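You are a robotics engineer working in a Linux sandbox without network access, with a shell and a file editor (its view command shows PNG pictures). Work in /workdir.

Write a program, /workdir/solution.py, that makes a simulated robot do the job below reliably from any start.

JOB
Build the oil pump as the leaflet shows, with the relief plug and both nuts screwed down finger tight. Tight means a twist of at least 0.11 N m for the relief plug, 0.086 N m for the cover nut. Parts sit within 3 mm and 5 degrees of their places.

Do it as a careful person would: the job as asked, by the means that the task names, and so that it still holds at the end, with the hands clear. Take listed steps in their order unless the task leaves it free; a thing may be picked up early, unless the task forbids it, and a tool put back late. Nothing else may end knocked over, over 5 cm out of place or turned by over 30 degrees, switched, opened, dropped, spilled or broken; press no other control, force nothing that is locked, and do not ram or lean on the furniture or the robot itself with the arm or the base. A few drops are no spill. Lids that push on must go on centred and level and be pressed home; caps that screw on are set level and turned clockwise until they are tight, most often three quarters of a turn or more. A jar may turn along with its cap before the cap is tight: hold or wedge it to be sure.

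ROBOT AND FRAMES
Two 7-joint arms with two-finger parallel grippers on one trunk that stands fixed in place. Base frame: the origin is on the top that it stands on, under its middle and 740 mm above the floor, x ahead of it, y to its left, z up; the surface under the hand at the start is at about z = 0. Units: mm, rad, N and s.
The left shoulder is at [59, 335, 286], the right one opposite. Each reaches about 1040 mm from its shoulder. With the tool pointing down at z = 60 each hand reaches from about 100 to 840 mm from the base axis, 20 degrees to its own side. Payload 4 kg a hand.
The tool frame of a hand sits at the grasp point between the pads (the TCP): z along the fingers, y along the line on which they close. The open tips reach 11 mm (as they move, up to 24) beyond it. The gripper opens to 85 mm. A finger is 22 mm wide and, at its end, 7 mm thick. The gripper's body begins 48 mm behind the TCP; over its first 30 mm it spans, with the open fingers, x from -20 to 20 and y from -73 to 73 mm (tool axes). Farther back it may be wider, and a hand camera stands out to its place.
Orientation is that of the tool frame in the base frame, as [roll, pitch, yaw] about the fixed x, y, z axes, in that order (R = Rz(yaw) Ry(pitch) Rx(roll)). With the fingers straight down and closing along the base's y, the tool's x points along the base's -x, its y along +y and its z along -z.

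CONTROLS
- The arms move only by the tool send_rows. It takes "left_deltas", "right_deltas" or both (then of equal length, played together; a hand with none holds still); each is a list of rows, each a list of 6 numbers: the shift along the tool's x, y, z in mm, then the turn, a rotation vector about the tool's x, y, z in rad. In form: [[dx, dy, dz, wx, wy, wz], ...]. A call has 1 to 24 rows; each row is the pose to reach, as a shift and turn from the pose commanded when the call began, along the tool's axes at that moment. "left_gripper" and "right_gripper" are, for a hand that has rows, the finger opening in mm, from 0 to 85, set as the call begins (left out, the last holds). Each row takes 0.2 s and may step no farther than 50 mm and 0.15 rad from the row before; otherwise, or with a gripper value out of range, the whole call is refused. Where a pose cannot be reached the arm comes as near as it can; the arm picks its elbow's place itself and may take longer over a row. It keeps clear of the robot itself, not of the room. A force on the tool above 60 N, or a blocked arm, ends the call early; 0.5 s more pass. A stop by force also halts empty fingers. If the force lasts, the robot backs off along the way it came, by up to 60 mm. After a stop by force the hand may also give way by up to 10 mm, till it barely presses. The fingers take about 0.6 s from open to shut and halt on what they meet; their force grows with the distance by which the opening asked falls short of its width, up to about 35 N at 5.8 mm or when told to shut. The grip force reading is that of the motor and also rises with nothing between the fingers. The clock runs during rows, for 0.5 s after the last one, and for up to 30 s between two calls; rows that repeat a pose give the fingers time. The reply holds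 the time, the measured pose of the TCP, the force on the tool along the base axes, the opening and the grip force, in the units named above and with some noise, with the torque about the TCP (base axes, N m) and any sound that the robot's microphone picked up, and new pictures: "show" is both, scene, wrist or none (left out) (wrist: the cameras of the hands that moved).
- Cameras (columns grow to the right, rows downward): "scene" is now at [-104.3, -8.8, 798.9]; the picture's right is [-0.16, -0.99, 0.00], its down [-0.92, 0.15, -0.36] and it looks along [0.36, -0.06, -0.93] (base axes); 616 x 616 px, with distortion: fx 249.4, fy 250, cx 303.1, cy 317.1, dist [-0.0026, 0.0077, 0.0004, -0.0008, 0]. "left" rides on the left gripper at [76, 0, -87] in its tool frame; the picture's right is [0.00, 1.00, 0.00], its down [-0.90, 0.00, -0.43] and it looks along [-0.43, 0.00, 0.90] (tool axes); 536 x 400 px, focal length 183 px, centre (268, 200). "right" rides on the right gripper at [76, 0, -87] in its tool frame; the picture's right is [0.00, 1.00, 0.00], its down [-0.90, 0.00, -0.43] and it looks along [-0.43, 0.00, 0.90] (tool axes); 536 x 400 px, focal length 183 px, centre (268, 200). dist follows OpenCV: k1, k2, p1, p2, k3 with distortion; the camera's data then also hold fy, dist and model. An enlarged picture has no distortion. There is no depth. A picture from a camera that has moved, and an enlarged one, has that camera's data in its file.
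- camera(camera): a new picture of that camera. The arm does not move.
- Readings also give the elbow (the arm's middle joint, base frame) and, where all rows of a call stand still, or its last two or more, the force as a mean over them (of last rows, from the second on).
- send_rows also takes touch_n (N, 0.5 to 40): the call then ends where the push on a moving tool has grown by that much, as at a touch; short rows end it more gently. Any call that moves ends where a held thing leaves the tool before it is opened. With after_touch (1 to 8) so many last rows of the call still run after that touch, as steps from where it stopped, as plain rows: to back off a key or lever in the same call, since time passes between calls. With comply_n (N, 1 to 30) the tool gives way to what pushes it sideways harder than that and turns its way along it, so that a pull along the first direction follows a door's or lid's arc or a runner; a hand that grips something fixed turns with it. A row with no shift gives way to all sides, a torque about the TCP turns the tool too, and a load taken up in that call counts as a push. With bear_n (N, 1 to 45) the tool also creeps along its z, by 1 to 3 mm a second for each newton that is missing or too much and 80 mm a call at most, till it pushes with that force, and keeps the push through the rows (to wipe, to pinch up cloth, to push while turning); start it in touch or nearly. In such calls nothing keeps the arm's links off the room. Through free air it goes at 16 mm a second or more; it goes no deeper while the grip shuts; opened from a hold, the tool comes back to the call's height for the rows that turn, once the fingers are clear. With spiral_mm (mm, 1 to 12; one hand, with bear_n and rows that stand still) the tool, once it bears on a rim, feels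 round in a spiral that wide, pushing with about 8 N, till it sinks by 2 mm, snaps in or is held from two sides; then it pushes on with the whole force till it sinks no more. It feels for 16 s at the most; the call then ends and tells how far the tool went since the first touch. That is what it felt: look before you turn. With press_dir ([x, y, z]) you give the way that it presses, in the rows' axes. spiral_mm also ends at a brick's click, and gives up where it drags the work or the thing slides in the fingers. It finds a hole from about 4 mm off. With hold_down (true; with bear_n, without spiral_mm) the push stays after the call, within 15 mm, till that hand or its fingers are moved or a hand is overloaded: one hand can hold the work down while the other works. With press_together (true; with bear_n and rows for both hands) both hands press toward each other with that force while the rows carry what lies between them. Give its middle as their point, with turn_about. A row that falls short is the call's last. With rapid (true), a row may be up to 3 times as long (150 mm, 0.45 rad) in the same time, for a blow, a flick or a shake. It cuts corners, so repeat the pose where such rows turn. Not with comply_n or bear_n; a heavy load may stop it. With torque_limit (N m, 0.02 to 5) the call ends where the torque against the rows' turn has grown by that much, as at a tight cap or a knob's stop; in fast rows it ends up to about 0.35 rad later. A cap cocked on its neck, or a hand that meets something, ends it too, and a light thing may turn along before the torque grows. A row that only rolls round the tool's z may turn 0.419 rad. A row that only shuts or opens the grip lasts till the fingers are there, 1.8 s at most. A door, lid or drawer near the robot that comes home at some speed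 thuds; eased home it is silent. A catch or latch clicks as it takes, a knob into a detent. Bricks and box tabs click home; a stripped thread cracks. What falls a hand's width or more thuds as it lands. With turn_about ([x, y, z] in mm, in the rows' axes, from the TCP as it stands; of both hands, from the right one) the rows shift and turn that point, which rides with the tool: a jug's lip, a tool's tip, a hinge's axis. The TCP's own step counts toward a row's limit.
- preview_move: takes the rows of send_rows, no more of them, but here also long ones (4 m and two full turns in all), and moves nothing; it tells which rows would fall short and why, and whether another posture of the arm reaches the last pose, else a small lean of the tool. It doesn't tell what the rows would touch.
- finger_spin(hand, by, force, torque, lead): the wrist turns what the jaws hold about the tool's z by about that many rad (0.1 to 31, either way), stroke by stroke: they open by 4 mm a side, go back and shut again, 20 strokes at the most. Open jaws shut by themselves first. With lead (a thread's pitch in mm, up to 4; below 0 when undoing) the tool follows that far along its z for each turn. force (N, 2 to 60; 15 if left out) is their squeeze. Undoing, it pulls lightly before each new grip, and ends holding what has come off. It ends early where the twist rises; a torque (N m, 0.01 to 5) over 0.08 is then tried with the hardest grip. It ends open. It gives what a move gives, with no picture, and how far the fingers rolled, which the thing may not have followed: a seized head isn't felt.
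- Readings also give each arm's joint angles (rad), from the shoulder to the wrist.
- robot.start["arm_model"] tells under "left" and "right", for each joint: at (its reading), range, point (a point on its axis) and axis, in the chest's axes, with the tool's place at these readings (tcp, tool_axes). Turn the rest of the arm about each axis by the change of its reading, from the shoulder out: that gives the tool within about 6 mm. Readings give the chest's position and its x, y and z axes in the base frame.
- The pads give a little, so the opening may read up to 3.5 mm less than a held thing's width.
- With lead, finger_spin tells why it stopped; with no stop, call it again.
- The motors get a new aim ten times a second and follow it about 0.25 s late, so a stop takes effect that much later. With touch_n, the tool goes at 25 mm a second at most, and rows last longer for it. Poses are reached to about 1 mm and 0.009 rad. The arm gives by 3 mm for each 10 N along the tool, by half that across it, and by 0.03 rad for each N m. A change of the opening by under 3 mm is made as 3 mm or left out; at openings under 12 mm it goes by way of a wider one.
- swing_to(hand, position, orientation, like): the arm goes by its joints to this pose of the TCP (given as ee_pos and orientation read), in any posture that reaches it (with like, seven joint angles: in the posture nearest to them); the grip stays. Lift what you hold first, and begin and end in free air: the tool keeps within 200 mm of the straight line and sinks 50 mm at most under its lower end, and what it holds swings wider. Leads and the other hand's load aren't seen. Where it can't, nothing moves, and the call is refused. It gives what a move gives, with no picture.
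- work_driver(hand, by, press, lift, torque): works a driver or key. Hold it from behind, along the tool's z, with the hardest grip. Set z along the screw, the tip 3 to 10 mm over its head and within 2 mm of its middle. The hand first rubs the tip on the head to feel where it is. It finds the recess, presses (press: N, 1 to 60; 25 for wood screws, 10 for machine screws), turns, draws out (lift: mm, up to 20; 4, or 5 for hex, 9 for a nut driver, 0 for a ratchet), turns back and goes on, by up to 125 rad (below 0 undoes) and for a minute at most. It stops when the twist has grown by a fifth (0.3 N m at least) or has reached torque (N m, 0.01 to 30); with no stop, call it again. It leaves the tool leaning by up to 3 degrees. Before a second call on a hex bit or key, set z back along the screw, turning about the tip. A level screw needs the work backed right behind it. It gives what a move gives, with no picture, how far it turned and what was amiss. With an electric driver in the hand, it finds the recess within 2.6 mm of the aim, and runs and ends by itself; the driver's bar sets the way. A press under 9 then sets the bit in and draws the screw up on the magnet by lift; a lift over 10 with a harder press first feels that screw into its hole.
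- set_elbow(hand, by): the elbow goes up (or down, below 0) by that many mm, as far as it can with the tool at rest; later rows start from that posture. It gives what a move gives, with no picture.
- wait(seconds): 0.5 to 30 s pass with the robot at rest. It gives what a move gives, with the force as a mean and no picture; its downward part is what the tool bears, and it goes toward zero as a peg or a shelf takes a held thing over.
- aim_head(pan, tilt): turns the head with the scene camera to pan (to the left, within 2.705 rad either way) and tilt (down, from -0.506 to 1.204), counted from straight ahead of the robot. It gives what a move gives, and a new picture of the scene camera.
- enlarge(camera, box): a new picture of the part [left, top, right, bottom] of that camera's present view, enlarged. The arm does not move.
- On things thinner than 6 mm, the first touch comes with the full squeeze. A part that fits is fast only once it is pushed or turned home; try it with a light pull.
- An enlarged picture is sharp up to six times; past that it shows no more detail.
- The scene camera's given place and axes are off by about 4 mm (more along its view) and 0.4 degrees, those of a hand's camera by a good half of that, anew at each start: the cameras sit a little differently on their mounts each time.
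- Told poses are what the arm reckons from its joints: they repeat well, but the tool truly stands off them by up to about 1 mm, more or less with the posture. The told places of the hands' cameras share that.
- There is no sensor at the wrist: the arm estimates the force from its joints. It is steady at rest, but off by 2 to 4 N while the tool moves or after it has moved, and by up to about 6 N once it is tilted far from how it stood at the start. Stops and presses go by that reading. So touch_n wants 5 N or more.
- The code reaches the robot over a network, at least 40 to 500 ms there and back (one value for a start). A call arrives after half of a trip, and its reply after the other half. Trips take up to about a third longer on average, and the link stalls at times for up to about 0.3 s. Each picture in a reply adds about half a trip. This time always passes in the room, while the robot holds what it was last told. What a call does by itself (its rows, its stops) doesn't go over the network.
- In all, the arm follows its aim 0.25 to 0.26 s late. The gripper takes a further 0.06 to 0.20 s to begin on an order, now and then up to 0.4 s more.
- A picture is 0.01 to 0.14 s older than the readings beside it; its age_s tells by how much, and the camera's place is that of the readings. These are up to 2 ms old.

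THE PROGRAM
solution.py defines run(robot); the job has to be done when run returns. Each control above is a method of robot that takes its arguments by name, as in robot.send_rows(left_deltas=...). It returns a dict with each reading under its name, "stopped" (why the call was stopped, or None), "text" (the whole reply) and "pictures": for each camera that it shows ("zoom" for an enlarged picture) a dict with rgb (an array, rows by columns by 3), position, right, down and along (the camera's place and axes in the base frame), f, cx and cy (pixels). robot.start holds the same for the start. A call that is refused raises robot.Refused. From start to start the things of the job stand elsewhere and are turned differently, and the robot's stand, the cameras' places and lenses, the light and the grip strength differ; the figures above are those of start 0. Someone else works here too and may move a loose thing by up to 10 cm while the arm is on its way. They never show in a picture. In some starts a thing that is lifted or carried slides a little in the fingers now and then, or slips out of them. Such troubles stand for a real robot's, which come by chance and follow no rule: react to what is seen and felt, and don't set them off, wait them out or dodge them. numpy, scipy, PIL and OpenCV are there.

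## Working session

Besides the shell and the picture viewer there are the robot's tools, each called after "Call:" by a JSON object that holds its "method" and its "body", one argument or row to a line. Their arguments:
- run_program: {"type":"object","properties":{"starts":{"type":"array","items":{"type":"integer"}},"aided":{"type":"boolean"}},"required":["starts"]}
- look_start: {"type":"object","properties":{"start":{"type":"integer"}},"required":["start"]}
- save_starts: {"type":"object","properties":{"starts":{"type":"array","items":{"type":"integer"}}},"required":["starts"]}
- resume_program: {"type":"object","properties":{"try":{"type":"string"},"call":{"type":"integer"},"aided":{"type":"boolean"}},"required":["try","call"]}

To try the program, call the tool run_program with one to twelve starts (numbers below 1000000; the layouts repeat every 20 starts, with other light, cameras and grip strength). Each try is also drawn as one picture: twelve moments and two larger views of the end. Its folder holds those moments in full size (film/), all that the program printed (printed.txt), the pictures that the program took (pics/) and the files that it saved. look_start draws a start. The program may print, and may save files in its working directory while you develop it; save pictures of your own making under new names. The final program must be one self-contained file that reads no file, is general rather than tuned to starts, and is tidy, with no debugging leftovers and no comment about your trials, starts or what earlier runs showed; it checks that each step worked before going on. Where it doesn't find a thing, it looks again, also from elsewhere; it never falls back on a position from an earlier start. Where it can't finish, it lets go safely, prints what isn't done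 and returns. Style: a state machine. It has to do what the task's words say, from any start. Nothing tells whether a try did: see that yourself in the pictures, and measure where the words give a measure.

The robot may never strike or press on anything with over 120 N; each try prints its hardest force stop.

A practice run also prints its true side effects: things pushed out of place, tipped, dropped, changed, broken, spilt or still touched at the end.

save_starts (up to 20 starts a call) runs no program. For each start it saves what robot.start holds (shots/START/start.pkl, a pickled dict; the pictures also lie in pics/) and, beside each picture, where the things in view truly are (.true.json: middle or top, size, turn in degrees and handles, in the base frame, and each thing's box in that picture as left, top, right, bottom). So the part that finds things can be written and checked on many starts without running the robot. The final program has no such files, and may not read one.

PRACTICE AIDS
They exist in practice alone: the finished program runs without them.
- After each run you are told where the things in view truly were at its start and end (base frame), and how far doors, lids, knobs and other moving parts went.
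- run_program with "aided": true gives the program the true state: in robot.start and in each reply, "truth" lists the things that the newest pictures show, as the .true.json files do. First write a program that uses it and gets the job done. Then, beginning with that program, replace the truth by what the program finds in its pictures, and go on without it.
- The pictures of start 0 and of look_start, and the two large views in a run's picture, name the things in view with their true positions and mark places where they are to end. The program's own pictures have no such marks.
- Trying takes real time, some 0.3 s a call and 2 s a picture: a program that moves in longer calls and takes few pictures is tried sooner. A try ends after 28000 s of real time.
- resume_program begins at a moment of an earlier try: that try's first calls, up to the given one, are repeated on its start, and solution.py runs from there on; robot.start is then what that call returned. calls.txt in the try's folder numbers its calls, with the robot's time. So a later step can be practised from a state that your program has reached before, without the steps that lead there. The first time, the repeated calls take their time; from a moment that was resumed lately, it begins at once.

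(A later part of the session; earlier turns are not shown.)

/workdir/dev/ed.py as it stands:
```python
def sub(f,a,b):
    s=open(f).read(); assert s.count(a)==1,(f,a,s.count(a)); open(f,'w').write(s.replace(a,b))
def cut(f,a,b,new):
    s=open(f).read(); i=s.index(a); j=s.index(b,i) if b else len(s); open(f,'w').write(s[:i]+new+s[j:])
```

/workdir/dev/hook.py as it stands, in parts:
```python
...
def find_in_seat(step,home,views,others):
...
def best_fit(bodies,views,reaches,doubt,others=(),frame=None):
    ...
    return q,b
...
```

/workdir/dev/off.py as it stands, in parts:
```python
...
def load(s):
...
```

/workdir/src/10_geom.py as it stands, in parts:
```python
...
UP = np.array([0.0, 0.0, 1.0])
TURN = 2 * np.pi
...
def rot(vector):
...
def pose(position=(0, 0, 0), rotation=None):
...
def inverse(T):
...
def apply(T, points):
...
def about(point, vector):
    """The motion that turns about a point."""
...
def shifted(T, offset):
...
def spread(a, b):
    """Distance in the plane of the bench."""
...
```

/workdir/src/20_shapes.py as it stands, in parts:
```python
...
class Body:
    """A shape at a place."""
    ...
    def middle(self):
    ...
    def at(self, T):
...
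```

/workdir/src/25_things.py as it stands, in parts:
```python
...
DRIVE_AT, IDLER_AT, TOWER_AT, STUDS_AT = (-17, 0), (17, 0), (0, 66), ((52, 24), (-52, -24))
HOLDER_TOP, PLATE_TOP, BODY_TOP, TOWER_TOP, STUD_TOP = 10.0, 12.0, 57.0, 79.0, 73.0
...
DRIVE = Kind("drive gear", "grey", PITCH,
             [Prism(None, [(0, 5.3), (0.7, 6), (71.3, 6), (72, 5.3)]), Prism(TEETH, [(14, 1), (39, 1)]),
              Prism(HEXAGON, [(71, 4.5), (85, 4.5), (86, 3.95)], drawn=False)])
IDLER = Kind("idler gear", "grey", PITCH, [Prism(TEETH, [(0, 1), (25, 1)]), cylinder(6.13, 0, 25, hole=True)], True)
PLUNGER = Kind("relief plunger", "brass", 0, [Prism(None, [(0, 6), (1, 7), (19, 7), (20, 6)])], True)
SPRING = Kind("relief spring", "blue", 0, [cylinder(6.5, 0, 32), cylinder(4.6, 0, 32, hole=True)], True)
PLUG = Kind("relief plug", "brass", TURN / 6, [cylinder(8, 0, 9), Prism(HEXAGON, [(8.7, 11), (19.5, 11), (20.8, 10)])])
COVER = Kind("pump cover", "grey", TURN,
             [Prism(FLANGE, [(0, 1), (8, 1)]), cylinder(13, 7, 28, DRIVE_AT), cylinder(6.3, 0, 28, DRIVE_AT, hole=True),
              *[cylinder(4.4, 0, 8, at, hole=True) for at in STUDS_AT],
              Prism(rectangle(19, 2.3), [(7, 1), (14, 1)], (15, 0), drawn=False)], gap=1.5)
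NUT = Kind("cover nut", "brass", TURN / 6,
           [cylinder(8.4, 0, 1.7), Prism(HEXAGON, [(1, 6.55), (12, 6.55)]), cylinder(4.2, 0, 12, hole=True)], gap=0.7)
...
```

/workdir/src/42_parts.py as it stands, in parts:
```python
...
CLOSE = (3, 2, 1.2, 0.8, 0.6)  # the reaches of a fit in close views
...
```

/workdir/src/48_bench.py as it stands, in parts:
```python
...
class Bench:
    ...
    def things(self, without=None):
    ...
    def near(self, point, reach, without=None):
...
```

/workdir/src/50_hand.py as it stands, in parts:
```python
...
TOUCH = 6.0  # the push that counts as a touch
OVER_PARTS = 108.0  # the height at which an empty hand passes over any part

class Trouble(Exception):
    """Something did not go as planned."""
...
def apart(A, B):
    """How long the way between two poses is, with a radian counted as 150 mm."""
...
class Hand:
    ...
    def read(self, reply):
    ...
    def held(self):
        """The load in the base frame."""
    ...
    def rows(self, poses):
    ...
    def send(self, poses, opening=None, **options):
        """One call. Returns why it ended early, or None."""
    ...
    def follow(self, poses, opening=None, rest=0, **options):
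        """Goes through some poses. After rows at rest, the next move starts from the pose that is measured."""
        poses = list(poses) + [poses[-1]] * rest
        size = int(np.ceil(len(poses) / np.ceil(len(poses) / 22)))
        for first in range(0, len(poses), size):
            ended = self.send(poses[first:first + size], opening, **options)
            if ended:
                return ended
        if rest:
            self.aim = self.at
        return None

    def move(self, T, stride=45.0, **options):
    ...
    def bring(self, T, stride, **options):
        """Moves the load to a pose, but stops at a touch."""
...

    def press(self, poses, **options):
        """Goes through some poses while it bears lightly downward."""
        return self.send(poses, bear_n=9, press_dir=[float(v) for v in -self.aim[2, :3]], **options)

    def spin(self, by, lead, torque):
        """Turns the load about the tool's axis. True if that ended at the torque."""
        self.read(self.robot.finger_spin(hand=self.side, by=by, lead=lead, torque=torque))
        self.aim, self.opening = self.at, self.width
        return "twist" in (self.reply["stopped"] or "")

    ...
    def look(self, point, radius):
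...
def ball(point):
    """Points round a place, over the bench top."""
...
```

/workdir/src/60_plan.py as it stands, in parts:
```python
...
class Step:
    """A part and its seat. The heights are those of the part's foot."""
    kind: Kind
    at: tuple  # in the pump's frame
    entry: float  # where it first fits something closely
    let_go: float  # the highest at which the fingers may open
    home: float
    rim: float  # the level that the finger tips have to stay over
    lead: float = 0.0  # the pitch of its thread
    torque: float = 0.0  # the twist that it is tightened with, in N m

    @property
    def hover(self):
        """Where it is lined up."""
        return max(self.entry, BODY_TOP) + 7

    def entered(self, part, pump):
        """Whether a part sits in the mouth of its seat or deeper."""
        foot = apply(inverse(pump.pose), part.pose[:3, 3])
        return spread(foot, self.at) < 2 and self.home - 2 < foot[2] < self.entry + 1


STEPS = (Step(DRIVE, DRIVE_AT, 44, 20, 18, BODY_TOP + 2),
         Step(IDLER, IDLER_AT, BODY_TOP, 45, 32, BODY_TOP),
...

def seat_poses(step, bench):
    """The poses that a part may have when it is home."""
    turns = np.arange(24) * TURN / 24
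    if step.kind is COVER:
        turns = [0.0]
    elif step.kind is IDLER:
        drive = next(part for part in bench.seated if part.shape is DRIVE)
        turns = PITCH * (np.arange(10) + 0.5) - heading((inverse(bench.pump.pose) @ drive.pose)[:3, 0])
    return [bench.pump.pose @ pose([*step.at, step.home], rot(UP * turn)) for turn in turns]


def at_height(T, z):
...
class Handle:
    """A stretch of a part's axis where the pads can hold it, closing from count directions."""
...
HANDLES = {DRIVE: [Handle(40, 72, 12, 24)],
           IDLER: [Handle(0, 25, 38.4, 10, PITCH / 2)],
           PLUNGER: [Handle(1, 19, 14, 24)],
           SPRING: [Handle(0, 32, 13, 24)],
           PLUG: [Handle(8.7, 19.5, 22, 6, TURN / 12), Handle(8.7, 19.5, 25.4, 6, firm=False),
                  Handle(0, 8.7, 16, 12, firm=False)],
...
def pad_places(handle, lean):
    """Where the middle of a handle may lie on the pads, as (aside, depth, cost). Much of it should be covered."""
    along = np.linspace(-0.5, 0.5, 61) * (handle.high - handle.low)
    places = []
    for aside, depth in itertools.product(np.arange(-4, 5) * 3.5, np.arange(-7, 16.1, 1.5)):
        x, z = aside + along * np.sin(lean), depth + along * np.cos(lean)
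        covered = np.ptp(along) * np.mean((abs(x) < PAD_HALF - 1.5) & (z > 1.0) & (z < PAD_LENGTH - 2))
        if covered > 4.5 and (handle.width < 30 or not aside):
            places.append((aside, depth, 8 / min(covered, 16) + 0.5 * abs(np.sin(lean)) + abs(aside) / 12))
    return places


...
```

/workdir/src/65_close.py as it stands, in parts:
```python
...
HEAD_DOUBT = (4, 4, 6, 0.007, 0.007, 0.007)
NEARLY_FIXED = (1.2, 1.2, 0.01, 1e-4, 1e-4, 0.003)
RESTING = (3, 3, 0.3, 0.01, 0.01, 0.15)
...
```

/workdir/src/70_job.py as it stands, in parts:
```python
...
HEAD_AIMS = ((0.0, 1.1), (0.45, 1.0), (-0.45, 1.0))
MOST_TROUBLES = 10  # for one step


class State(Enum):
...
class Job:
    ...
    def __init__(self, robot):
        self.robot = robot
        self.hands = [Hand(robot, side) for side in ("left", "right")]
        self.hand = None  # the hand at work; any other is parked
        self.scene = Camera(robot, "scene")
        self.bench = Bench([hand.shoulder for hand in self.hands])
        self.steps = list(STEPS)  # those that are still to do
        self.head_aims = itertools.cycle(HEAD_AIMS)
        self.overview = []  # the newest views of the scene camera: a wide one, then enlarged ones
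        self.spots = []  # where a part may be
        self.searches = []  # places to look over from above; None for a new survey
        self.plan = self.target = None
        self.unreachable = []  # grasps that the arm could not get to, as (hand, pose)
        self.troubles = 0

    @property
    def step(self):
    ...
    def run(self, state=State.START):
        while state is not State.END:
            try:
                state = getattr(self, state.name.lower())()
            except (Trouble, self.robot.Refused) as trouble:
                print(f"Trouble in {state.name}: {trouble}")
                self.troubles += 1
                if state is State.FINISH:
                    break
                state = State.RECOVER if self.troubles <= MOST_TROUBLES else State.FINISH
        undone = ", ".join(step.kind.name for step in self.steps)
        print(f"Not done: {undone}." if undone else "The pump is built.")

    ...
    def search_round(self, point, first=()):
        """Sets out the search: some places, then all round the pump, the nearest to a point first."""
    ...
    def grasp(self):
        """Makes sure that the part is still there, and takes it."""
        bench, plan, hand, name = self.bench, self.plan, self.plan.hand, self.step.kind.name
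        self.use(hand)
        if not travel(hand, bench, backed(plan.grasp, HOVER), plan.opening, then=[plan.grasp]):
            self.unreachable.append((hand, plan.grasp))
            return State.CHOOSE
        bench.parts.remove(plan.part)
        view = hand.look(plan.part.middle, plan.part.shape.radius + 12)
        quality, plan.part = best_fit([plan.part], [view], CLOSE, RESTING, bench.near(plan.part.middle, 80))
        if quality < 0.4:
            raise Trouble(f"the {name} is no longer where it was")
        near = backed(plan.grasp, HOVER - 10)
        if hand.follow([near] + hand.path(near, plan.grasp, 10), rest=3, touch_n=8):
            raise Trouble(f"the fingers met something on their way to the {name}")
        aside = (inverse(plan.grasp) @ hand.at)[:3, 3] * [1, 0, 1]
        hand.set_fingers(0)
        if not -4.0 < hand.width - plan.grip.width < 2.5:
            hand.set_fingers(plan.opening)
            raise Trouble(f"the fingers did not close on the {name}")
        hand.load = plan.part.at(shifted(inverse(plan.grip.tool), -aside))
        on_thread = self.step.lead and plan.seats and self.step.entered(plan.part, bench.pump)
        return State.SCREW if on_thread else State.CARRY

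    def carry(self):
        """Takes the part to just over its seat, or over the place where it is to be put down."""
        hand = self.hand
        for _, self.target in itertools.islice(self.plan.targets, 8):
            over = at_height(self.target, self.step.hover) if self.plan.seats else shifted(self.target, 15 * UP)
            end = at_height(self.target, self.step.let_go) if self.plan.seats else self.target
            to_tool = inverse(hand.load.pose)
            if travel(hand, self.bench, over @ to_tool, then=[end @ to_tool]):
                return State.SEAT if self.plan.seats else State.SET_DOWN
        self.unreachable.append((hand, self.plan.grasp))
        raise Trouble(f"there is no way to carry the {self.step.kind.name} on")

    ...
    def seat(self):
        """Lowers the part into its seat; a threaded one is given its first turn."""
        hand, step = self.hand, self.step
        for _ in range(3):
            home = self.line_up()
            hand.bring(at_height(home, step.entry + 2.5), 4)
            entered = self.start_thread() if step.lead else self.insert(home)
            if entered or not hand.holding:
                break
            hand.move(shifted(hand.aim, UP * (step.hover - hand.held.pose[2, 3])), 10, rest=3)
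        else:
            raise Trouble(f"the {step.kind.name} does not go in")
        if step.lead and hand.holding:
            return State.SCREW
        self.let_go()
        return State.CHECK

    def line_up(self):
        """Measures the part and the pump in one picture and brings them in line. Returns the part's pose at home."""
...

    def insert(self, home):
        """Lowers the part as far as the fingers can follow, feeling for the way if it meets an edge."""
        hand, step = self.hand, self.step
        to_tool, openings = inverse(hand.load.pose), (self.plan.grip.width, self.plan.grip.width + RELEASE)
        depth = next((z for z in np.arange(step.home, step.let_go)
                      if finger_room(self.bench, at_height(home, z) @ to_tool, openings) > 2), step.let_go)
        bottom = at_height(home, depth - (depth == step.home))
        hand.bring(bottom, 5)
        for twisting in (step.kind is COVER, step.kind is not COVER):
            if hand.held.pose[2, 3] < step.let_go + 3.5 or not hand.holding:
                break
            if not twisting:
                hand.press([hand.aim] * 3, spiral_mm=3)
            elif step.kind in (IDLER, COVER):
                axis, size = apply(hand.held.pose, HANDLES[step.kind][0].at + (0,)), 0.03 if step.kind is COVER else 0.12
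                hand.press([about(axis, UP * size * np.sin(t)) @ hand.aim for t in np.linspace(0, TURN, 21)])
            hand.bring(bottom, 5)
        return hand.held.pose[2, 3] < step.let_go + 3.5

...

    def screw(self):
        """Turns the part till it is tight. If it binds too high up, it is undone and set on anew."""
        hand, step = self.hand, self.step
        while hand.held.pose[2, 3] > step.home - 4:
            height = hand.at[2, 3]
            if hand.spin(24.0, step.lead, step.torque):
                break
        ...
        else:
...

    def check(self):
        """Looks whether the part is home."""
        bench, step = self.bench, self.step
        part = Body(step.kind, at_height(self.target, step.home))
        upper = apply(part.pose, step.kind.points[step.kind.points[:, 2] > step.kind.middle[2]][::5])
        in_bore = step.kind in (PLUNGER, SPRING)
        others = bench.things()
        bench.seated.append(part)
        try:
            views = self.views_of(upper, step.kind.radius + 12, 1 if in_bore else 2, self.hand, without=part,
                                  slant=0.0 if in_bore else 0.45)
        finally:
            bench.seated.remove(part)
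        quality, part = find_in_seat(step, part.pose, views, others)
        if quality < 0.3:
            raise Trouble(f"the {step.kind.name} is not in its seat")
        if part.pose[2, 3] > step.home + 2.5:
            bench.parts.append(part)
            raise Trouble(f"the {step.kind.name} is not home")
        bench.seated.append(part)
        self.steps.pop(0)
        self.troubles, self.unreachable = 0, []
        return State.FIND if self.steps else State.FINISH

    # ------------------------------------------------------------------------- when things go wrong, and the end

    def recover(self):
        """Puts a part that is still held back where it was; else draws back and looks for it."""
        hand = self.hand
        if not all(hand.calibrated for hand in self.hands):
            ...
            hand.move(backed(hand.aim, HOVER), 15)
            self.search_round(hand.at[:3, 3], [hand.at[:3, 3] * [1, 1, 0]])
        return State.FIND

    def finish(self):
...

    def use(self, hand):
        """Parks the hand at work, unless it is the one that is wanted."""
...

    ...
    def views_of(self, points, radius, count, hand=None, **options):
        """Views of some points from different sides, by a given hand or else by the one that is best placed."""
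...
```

Call:
{"method": "resume_program", "body": {
  "try": "020_start0",
  "call": 169
}}

```text
start 0: the program ran to its end; ended at 558 s after 40 calls; force stops 0; side effects: op plunger is still touched; picture: runs/023_start0/film.png
truly, at the start (base frame, mm): drive gear middle [188.0, 187.0, 43.0], turned -170.0 degrees; idler gear middle [290.0, 37.0, 13.0], turned 164.0 degrees; relief plunger middle [183.0, -181.0, 10.0], turned -166.0 degrees; relief spring middle [440.0, -20.0, 16.0], turned 156.0 degrees; pump cover middle [540.0, 78.0, 14.0], turned 136.0 degrees; relief plug middle [375.0, -215.0, 11.0], turned -99.0 degrees; cover nut middle [165.0, 30.0, 6.0], turned -73.0 degrees; cover nut middle [376.0, -382.0, 6.0], turned -76.0 degrees; leaflet middle [581.0, -255.0, 133.0], turned -89.0 degrees; relief valve holder middle [295.0, -285.0, 11.0], turned -90.0 degrees; pump gear holder middle [272.0, 141.0, 13.0], turned -77.0 degrees; oil filter middle [680.0, 330.0, 55.0], turned -90.0 degrees; engine oil bottle middle [670.0, 450.0, 112.0], turned -82.0 degrees; brake cleaner can middle [680.0, -600.0, 108.0], turned -70.0 degrees
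truly, at the end (base frame, mm): drive gear middle [300.0, -54.0, 61.0], turned 165.0 degrees; idler gear middle [300.0, -87.0, 45.0], turned 140.0 degrees; relief plunger middle [365.0, -69.0, 97.0], turned -175.0 degrees; relief spring middle [440.0, -20.0, 16.0], turned 156.0 degrees; pump cover middle [540.0, 78.0, 14.0], turned 136.0 degrees; relief plug middle [375.0, -215.0, 11.0], turned -99.0 degrees; cover nut middle [165.0, 30.0, 6.0], turned -73.0 degrees; cover nut middle [376.0, -382.0, 6.0], turned -76.0 degrees; relief valve holder middle [295.0, -285.0, 11.0], turned -90.0 degrees; pump gear holder middle [272.0, 141.0, 13.0], turned -77.0 degrees; leaflet middle [581.0, -255.0, 133.0], turned -89.0 degrees
] [ 0.21  0.29 -0.69] F [0.2, 2.3, -0.6]  []
  press    t392.7 foot [ 0.5 -0.2 70.6] [ 0.21  0.29 -0.69] F [-1.0, 1.4, -1.1]  []
  spiral   t410.6 foot [ 1.  -0.6 64.5] [0.02 0.   0.17] F [-1.1, 3.7, 6.3]  ['the left tool went since the first touch: [0.4, -0.5, 0.0]']
over [-0.5, 0] t414.1 foot [-0.1 -0.9 78.2] [-0.03  0.   -0.8 ] F [0.6, 1.5, -1.3]  []
  press    t415.4 foot [ 0.  -0.4 70.6] [-0.09  0.   -0.8 ] F [-1.2, 0.9, -0.8]  []
  spiral   t433.2 foot [ 1.1 -0.8 64.4] [-0.03  0.   -0.8 ] F [-5.4, 3.8, 7.5]  ['the left tool went since the first touch: [0.7, -0.1, 0.0]']
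over [0, 0.5] t436.6 foot [ 0.5  1.1 78.8] [-0.03  0.   -0.34] F [0.1, 2.0, -1.8]  []
  press    t438.0 foot [ 0.5  0.8 69.9] [-0.03  0.   -0.46] F [0.1, 1.7, -0.3]  []
  spiral   t455.7 foot [ 0.9  0.  64.4] [-0.09  0.17 -0.11] F [-2.9, 1.3, 6.4]  ['the left tool went since the first touch: [0.4, 0.0, 0.0]']
over [0, -0.5] t459.1 foot [ 0.8  0.  79.3] [ 0.21 -0.11 -0.11] F [0.5, 1.6, -1.8]  []
  press    t460.5 foot [ 0.9  0.4 70.7] [ 0.21 -0.11 -0.11] F [-0.5, 0.7, 0.2]  []
  spiral   t478.2 foot [ 1.  -0.1 64.5] [ 0.03 -0.17  0.11] F [-0.7, 4.7, 7.1]  ['the left tool went since the first touch: [0.2, -0.4, 0.0]']
over [1, 0] t481.7 foot [ 0.5 -1.4 79.7] [ 0.21 -0.   -0.4 ] F [0.4, 0.2, -0.7]  []
  press    t483.0 foot [ 0.  -0.7 71.7] [ 0.09 -0.11 -0.4 ] F [0.2, -0.5, -0.4]  []
  spiral   t500.9 foot [ 1.1 -0.7 64.5] [ 0.09 -0.23 -0.23] F [-0.3, 3.7, 4.5]  ['the left tool went since the first touch: [0.3, -0.5, 0.0]']
over [-1, 0] t504.4 foot [-2.  -1.9 79.5] [-0.09  0.29 -0.23] F [-0.7, 2.4, -1.1]  []
  press    t505.7 foot [-0.8 -1.2 72. ] [ 0.21  0.29 -0.23] F [1.6, 3.0, 0.9]  []
  spiral   t523.5 foot [-0.1 -1.2 64.5] [ 0.09 -0.29 -0.29] F [3.1, 1.0, 5.3]  ['the left tool went since the first touch: [0.1, 0.1, -3.5]']
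over [0, 1] t527.0 foot [-2.1  2.1 78.8] [-0.21 -0.23  0.29] F [-1.4, 0.4, 0.0]  []
  press    t528.3 foot [-1.7  2.  73. ] [-0.21 -0.    0.29] F [-0.7, -0.8, 1.5]  []
  spiral   t546.6 foot [-1.5  1.3 64.4] [0.21 0.   1.09] F [3.4, 1.0, 5.8]  ['the left tool went since the first touch: [-0.2, -0.4, 0.0]']
over [0, -1] t550.1 foot [-3.3 -1.3 80.5] [-0.21 -0.4  -0.92] F [0.1, 5.2, 0.4]  []
  press    t551.4 foot [-1.9 -1.1 79.8] [-0.21 -0.23 -0.8 ] F [-0.4, 5.9, 7.4]  []
  spiral   t556.3 foot [-0.8  2.5 66.6] [-0.21  0.   -0.92] F [0.0, 0.9, 1.4] d): it sank and bears again, or is held from two sides ['the left tool went since the first touch: [0.9, 3.6, -13.1]']
```

```bash
cd /workdir && cat runs/023_start0/printed.txt | cut -c1-330
```

```text
off [ 0.2 -1.  39.5] 14.1
over [0, 0] t368.5 foot [ 0.5 -0.7 83.4] [-0.02 -0.11  0.  ] F [-1.0, 0.4, -0.6]  []
  press    t369.8 foot [ 0.2 -0.6 75.3] [-0.09 -0.11 -0.  ] F [-0.8, 0.4, -0.6]  []
  spiral   t387.9 foot [ 0.7 -0.3 64.6] [-0.02 -0.17  0.92] F [-2.1, 1.9, 7.4]  ['the left tool went since the first touch: [0.5, -0.2, 0.0]']
over [0.5, 0] t391.4 foot [ 0.6  0.1 78.9] [ 0.21  0.29 -0.69] F [0.2, 2.3, -0.6]  []
  press    t392.7 foot [ 0.5 -0.2 70.6] [ 0.21  0.29 -0.69] F [-1.0, 1.4, -1.1]  []
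  spiral   t410.6 foot [ 1.  -0.6 64.5] [0.02 0.   0.17] F [-1.1, 3.7, 6.3]  ['the left tool went since the first touch: [0.4, -0.5, 0.0]']
over [-0.5, 0] t414.1 foot [-0.1 -0.9 78.2] [-0.03  0.   -0.8 ] F [0.6, 1.5, -1.3]  []
  press    t415.4 foot [ 0.  -0.4 70.6] [-0.09  0.   -0.8 ] F [-1.2, 0.9, -0.8]  []
  spiral   t433.2 foot [ 1.1 -0.8 64.4] [-0.03  0.   -0.8 ] F [-5.4, 3.8, 7.5]  ['the left tool went since the first touch: [0.7, -0.1, 0.0]']
over [0, 0.5] t436.6 foot [ 0.5  1.1 78.8] [-0.03  0.   -0.34] F [0.1, 2.0, -1.8]  []
  press    t438.0 foot [ 0.5  0.8 69.9] [-0.03  0.   -0.46] F [0.1, 1.7, -0.3]  []
  spiral   t455.7 foot [ 0.9  0.  64.4] [-0.09  0.17 -0.11] F [-2.9, 1.3, 6.4]  ['the left tool went since the first touch: [0.4, 0.0, 0.0]']
over [0, -0.5] t459.1 foot [ 0.8  0.  79.3] [ 0.21 -0.11 -0.11] F [0.5, 1.6, -1.8]  []
  press    t460.5 foot [ 0.9  0.4 70.7] [ 0.21 -0.11 -0.11] F [-0.5, 0.7, 0.2]  []
  spiral   t478.2 foot [ 1.  -0.1 64.5] [ 0.03 -0.17  0.11] F [-0.7, 4.7, 7.1]  ['the left tool went since the first touch: [0.2, -0.4, 0.0]']
over [1, 0] t481.7 foot [ 0.5 -1.4 79.7] [ 0.21 -0.   -0.4 ] F [0.4, 0.2, -0.7]  []
  press    t483.0 foot [ 0.  -0.7 71.7] [ 0.09 -0.11 -0.4 ] F [0.2, -0.5, -0.4]  []
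  spiral   t500.9 foot [ 1.1 -0.7 64.5] [ 0.09 -0.23 -0.23] F [-0.3, 3.7, 4.5]  ['the left tool went since the first touch: [0.3, -0.5, 0.0]']
over [-1, 0] t504.4 foot [-2.  -1.9 79.5] [-0.09  0.29 -0.23] F [-0.7, 2.4, -1.1]  []
  press    t505.7 foot [-0.8 -1.2 72. ] [ 0.21  0.29 -0.23] F [1.6, 3.0, 0.9]  []
  spiral   t523.5 foot [-0.1 -1.2 64.5] [ 0.09 -0.29 -0.29] F [3.1, 1.0, 5.3]  ['the left tool went since the first touch: [0.1, 0.1, -3.5]']
over [0, 1] t527.0 foot [-2.1  2.1 78.8] [-0.21 -0.23  0.29] F [-1.4, 0.4, 0.0]  []
  press    t528.3 foot [-1.7  2.  73. ] [-0.21 -0.    0.29] F [-0.7, -0.8, 1.5]  []
  spiral   t546.6 foot [-1.5  1.3 64.4] [0.21 0.   1.09] F [3.4, 1.0, 5.8]  ['the left tool went since the first touch: [-0.2, -0.4, 0.0]']
over [0, -1] t550.1 foot [-3.3 -1.3 80.5] [-0.21 -0.4  -0.92] F [0.1, 5.2, 0.4]  []
  press    t551.4 foot [-1.9 -1.1 79.8] [-0.21 -0.23 -0.8 ] F [-0.4, 5.9, 7.4]  []
  spiral   t556.3 foot [-0.8  2.5 66.6] [-0.21  0.   -0.92] F [0.0, 0.9, 1.4] d): it sank and bears again, or is held from two sides ['the left tool went since the first touch: [0.9, 3.6, -13.1]']
```

```bash
cd /workdir && cat > /tmp/edit3.py <<'E'
exec(open('dev/ed.py').read())
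f='src/50_hand.py'
sub(f,'''"""Goes through some poses. After rows at rest, the next move starts from the pose that is measured."""''','''"""Goes through some poses, and rests for some rows. Returns why it ended early, or None."""''')
sub(f,'''        if rest:
            self.aim = self.at
''','''        if rest and apart(self.aim, self.at) > 2.0:
            self.aim = self.at
''')
cut(f,'    def press(','    def spin(','''    def press(self, poses, **options):
        """Goes through some poses while it bears downward, and then eases off."""
        self.send(poses, bear_n=BEARING, press_dir=[float(v) for v in -self.aim[2, :3]], **options)
        self.send([shifted(self.aim, UP * GIVE * BEARING)])
        self.aim = self.at

''')
sub(f,'''OVER_PARTS = 108.0''','''BEARING = 10.0  # the push that a part is set into its seat with
GIVE = 0.3  # how far the arm gives under a push, in mm for each N
OVER_PARTS = 108.0''')
f='src/60_plan.py'
sub(f,'''    let_go: float  # the highest at which the fingers may open
''','''    inside: float  # under this it is past all that can catch it
    let_go: float  # the fingers have to follow it this far
''')
cut(f,'STEPS = (','def seat_poses','''STEPS = (Step(DRIVE, DRIVE_AT, 44, 27, 20, 18, BODY_TOP + 2),
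         Step(IDLER, IDLER_AT, BODY_TOP, 50, 45, 32, BODY_TOP),
         Step(PLUNGER, TOWER_AT, TOWER_TOP, 66.8, 65.6, 18, TOWER_TOP),
         Step(SPRING, TOWER_AT, TOWER_TOP, 66, 62, 38, TOWER_TOP),
         Step(PLUG, TOWER_AT, TOWER_TOP, 78, 71.6, 71.6, TOWER_TOP + 1, lead=1.5, torque=0.19),
         Step(COVER, (0, 0), 104, 65, BODY_TOP, BODY_TOP, BODY_TOP + 9),
         *[Step(NUT, at, STUD_TOP, 72, 65, 65, 66.7, lead=1.25, torque=0.15) for at in STUDS_AT])


''')
sub(f,'PLUNGER: [Handle(1, 19, 14, 24)]','PLUNGER: [Handle(1, 20, 14, 24)]')
sub(f,'covered > 4.5','covered > 4.2')
f='src/65_close.py'
sub(f,'1e-4, 1e-4, 0.003)','1e-4, 1e-4, 0.006)')
f='src/70_job.py'
cut(f,'        while state is not State.END:','        undone =','''        while state is not State.END:
            if self.troubles > MOST_TROUBLES:
                state = State.FINISH
            try:
                state = getattr(self, state.name.lower())()
            except (Trouble, self.robot.Refused) as trouble:
                self.note_trouble(trouble)
                state = State.END if state is State.FINISH else State.RECOVER
''')
sub(f,'''        self.troubles = 0

''','''        self.at_seat = False  # whether the part of this step was last known to be at its seat
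        self.troubles = 0

''')
sub(f,'''        if quality < 0.4:
            raise Trouble(f"the {name} is no longer where it was")
''','''        if quality < 0.45 or spread(plan.part.middle, expected) > 2.0:
            raise Trouble(f"the {name} is not where it was")
''')
sub(f,'''        view = hand.look(plan.part.middle, plan.part.shape.radius + 12)
        quality, plan.part = best_fit([plan.part], [view], CLOSE, RESTING, bench.near(plan.part.middle, 80))
''','''        expected = plan.part.middle
        view = hand.look(expected, plan.part.shape.radius + 12)
        quality, plan.part = best_fit([plan.part], [view], CLOSE, RESTING, bench.near(expected, 80))
''')
sub(f,'''        hand = self.hand
        for _, self.target in''','''        hand, self.at_seat = self.hand, False
        for _, self.target in''')
sub(f,'''            entered = self.start_thread() if step.lead else self.insert(home)
''','''            self.at_seat = True
            entered = self.start_thread() if step.lead else self.insert()
''')
sub(f,'''            home = self.line_up()
            hand.bring(at_height(home, step.entry + 2.5), 4)
''','''            hand.move(at_height(self.line_up(), step.entry + 2.5) @ inverse(hand.load.pose), 8, rest=2)
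''')
cut(f,'    def insert(','    def screw(','''    def insert(self):
        """Pushes the part down as far as the fingers can follow, feeling for the way if it meets an edge."""
        hand, step = self.hand, self.step

        def push():
            way = hand.held.pose[2, 3] - step.let_go
            if way > 0 and hand.holding:
                hand.press([hand.aim] * min(int(way / 3) + 6, 24))
            return hand.held.pose[2, 3] < step.inside or not hand.holding

        if push():
            return True
        if step.kind in TWISTS:
            axis = apply(hand.held.pose, [*HANDLES[step.kind][0].at, 0])
            hand.press([about(axis, UP * TWISTS[step.kind] * np.sin(t)) @ hand.aim for t in np.linspace(0, TURN, 21)])
            if push():
                return True
        hand.press([hand.aim] * 3, spiral_mm=3)
        return push()

    def start_thread(self):
        """Sets the part on its thread, turns it half round and tries it with a light pull."""
        hand = self.hand
        hand.press([hand.aim] * 5)
        hand.press([hand.aim @ pose(rotation=rot(UP * turn)) for turn in np.linspace(0.25, 3.5, 14)])
        set_on = hand.aim
        hand.move(shifted(set_on, 4 * UP), 2, rest=1)
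        caught = hand.at[2, 3] - set_on[2, 3] < 1.8
        if caught:
            hand.send([shifted(hand.aim, -4 * UP)])
            hand.aim = hand.at
        return caught

''')
cut(f,'    def check(','    # ------------------------------------------------------------------------- when','''    def check(self):
        """Looks whether the part is home."""
        bench, step, self.at_seat = self.bench, self.step, False
        part = Body(step.kind, at_height(self.target, step.home))
        upper = apply(part.pose, step.kind.points[step.kind.points[:, 2] > step.kind.middle[2]][::5])
        others, radius = bench.things(), step.kind.radius + 12
        bench.seated.append(part.at(at_height(self.target, step.entry)))
        try:
            if step.kind in (PLUNGER, SPRING):
                views = self.views_of(upper, radius, 1, self.hand, without=bench.seated[-1], slant=0.0)
                views += self.views_of(ball(bench.seated[-1].pose[:3, 3]), radius, 1, self.hand, without=bench.seated[-1])
            else:
                views = self.views_of(upper, radius, 2, self.hand, without=bench.seated[-1])
        finally:
            bench.seated.pop()
        quality, part = find_in_seat(step, part.pose, views, others)
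        if quality < 0.3:
            raise Trouble(f"the {step.kind.name} is not in its seat")
        if part.pose[2, 3] > step.home + 2.5:
            self.note_trouble(f"the {step.kind.name} is not home")
            bench.parts.append(part)
            self.at_seat = True
            return State.CHOOSE
        bench.seated.append(part)
        self.steps.pop(0)
        self.troubles, self.unreachable = 0, []
        return State.FIND if self.steps else State.FINISH

''')
sub(f,'''            self.search_round(hand.at[:3, 3], [hand.at[:3, 3] * [1, 1, 0]])
        return State.FIND
''','''            self.search_round(hand.at[:3, 3], [hand.at[:3, 3] * [1, 1, 0]])
        return State.CHECK if self.at_seat else State.FIND
''')
sub(f,'''    def use(self, hand):''','''    def note_trouble(self, trouble):
        print(f"Trouble: {trouble}")
        self.troubles += 1

    def use(self, hand):''')
sub(f,'''MOST_TROUBLES = 10  # for one step
''','''MOST_TROUBLES = 10  # for one step
TWISTS = {IDLER: 0.12, COVER: 0.03}  # how far these are turned to and fro to find the teeth or the studs
''')
E
python3 /tmp/edit3.py && dev/build.sh dev/hook.py && python3 -c "import solution"
```

```text
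(no output)
```

Call:
{"method": "run_program", "body": {
  "starts": [0,1,7,8]
}}

```text
start 0: the program ran to its end; ended at 1119 s after 342 calls; force stops 0; side effects: none; picture: runs/024_start0/film.png
truly, at the start (base frame, mm): drive gear middle [188.0, 187.0, 43.0], turned -170.0 degrees; idler gear middle [290.0, 37.0, 13.0], turned 164.0 degrees; relief plunger middle [183.0, -181.0, 10.0], turned -166.0 degrees; relief spring middle [440.0, -20.0, 16.0], turned 156.0 degrees; pump cover middle [540.0, 78.0, 14.0], turned 136.0 degrees; relief plug middle [375.0, -215.0, 11.0], turned -99.0 degrees; cover nut middle [165.0, 30.0, 6.0], turned -73.0 degrees; cover nut middle [376.0, -382.0, 6.0], turned -76.0 degrees; leaflet middle [581.0, -255.0, 133.0], turned -89.0 degrees; relief valve holder middle [295.0, -285.0, 11.0], turned -90.0 degrees; pump gear holder middle [272.0, 141.0, 13.0], turned -77.0 degrees; oil filter middle [680.0, 330.0, 55.0], turned -90.0 degrees; engine oil bottle middle [670.0, 450.0, 112.0], turned -82.0 degrees; brake cleaner can middle [680.0, -600.0, 108.0], turned -70.0 degrees
truly, at the end (base frame, mm): drive gear middle [300.0, -53.0, 61.0], turned 165.0 degrees; idler gear middle [300.0, -87.0, 45.0], turned 141.0 degrees; relief plunger middle [366.0, -70.0, 28.0], turned -130.0 degrees; relief spring middle [365.0, -70.0, 54.0], turned 158.0 degrees; pump cover middle [301.0, -70.0, 71.0], turned -90.0 degrees; relief plug middle [366.0, -70.0, 82.0], turned -74.0 degrees; cover nut middle [324.0, -122.0, 71.0], turned -116.0 degrees; cover nut middle [276.0, -18.0, 71.0], turned -42.0 degrees
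Trouble: row 1 steps farther than a row can; nothing moved
The pump is built.
clock 1118 views 88 real 1526

start 1: the program ran to its end; ended at 1254 s after 440 calls; force stops 0; side effects: none; picture: runs/024_start1/film.png
truly, at the start (base frame, mm): drive gear middle [188.0, 139.0, 43.0], turned -167.0 degrees; idler gear middle [257.0, 270.0, 13.0], turned 82.0 degrees; relief plunger middle [193.0, -364.0, 10.0], turned 67.0 degrees; relief spring middle [230.0, -210.0, 16.0], turned 49.0 degrees; pump cover middle [427.0, 234.0, 14.0], turned -90.0 degrees; relief plug middle [413.0, -75.0, 11.0], turned 134.0 degrees; cover nut middle [321.0, -270.0, 16.0], turned -61.0 degrees; cover nut middle [389.0, -209.0, 6.0], turned 160.0 degrees; leaflet middle [610.0, -227.0, 133.0], turned -93.0 degrees; relief valve holder middle [326.0, -330.0, 11.0], turned -95.0 degrees; oil filter middle [680.0, 330.0, 55.0], turned -90.0 degrees; pump gear holder middle [295.0, 145.0, 13.0], turned -90.0 degrees
truly, at the end (base frame, mm): drive gear middle [300.0, -53.0, 61.0], turned 164.0 degrees; pump cover middle [300.0, -70.0, 71.0], turned -90.0 degrees; relief plug middle [366.0, -70.0, 82.0], turned -135.0 degrees; cover nut middle [276.0, -18.0, 71.0], turned -25.0 degrees; cover nut middle [324.0, -122.0, 71.0], turned 172.0 degrees
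Trouble: the relief spring does not go in
Trouble: the relief spring is not home
Trouble: there is no way to take the relief spring
Trouble: the relief spring is not home
Trouble: there is no way to take the relief spring
Trouble: the relief spring is not home
Trouble: there is no way to take the relief spring
The pump is built.
clock 1254 views 105 real 1899

start 7: the program ran to its end; ended at 1059 s after 358 calls; force stops 0; side effects: none; picture: runs/024_start7/film.png
truly, at the start (base frame, mm): drive gear middle [217.0, 110.0, 43.0], turned 6.0 degrees; idler gear middle [362.0, 189.0, 25.0], turned -113.0 degrees; relief plunger middle [449.0, 216.0, 10.0], turned -114.0 degrees; relief spring middle [150.0, 231.0, 16.0], turned 38.0 degrees; pump cover middle [541.0, 350.0, 14.0], turned -178.0 degrees; relief plug middle [217.0, 46.0, 11.0], turned 149.0 degrees; cover nut middle [232.0, -195.0, 6.0], turned 147.0 degrees; cover nut middle [398.0, -4.0, 6.0], turned -141.0 degrees; leaflet middle [587.0, -80.0, 133.0], turned -82.0 degrees; relief valve holder middle [295.0, -85.0, 11.0], turned -90.0 degrees; pump gear holder middle [295.0, 345.0, 13.0], turned -90.0 degrees; oil filter middle [680.0, 530.0, 55.0], turned -90.0 degrees
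truly, at the end (base frame, mm): drive gear middle [300.0, 147.0, 61.0], turned -1.0 degrees; idler gear middle [300.0, 113.0, 45.0], turned -90.0 degrees; relief plunger middle [366.0, 130.0, 28.0], turned -116.0 degrees; pump cover middle [300.0, 131.0, 71.0], turned -90.0 degrees; relief plug middle [366.0, 130.0, 82.0], turned 136.0 degrees; cover nut middle [276.0, 182.0, 71.0], turned 170.0 degrees; cover nut middle [324.0, 78.0, 71.0], turned -143.0 degrees
Trouble: the pump cover is not where it was
Trouble: the left hand was stopped on its way: stopped in row 11 (left hand): the held thing left the tool; the commanded pose is now the measured one
The pump is built.
clock 1059 views 86 real 1460

start 8: the program ran to its end; ended at 974 s after 320 calls; force stops 0; side effects: none; picture: runs/024_start8/film.png
truly, at the start (base frame, mm): drive gear middle [172.0, 167.0, 43.0], turned 22.0 degrees; idler gear middle [241.0, 344.0, 23.0], turned 3.0 degrees; relief plunger middle [431.0, 46.0, 10.0], turned -13.0 degrees; relief spring middle [247.0, 145.0, 16.0], turned 69.0 degrees; pump cover middle [558.0, 194.0, 14.0], turned -154.0 degrees; relief plug middle [297.0, -290.0, 11.0], turned 95.0 degrees; cover nut middle [402.0, -276.0, 6.0], turned -126.0 degrees; cover nut middle [385.0, -225.0, 6.0], turned -75.0 degrees; leaflet middle [605.0, -199.0, 133.0], turned -95.0 degrees; pump gear holder middle [213.0, 270.0, 13.0], turned -69.0 degrees; relief valve holder middle [295.0, -185.0, 11.0], turned -90.0 degrees; oil filter middle [680.0, 430.0, 55.0], turned -90.0 degrees
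truly, at the end (base frame, mm): drive gear middle [300.0, 47.0, 61.0], turned 0.0 degrees; idler gear middle [300.0, 13.0, 45.0], turned -18.0 degrees; relief plunger middle [366.0, 30.0, 28.0], turned -72.0 degrees; relief spring middle [367.0, 30.0, 54.0], turned 59.0 degrees; pump cover middle [300.0, 29.0, 71.0], turned -90.0 degrees; relief plug middle [366.0, 30.0, 82.0], turned -149.0 degrees; cover nut middle [276.0, 82.0, 71.0], turned -85.0 degrees; cover nut middle [324.0, -22.0, 71.0], turned -86.0 degrees
The pump is built.
clock 974 views 75 real 1363
```

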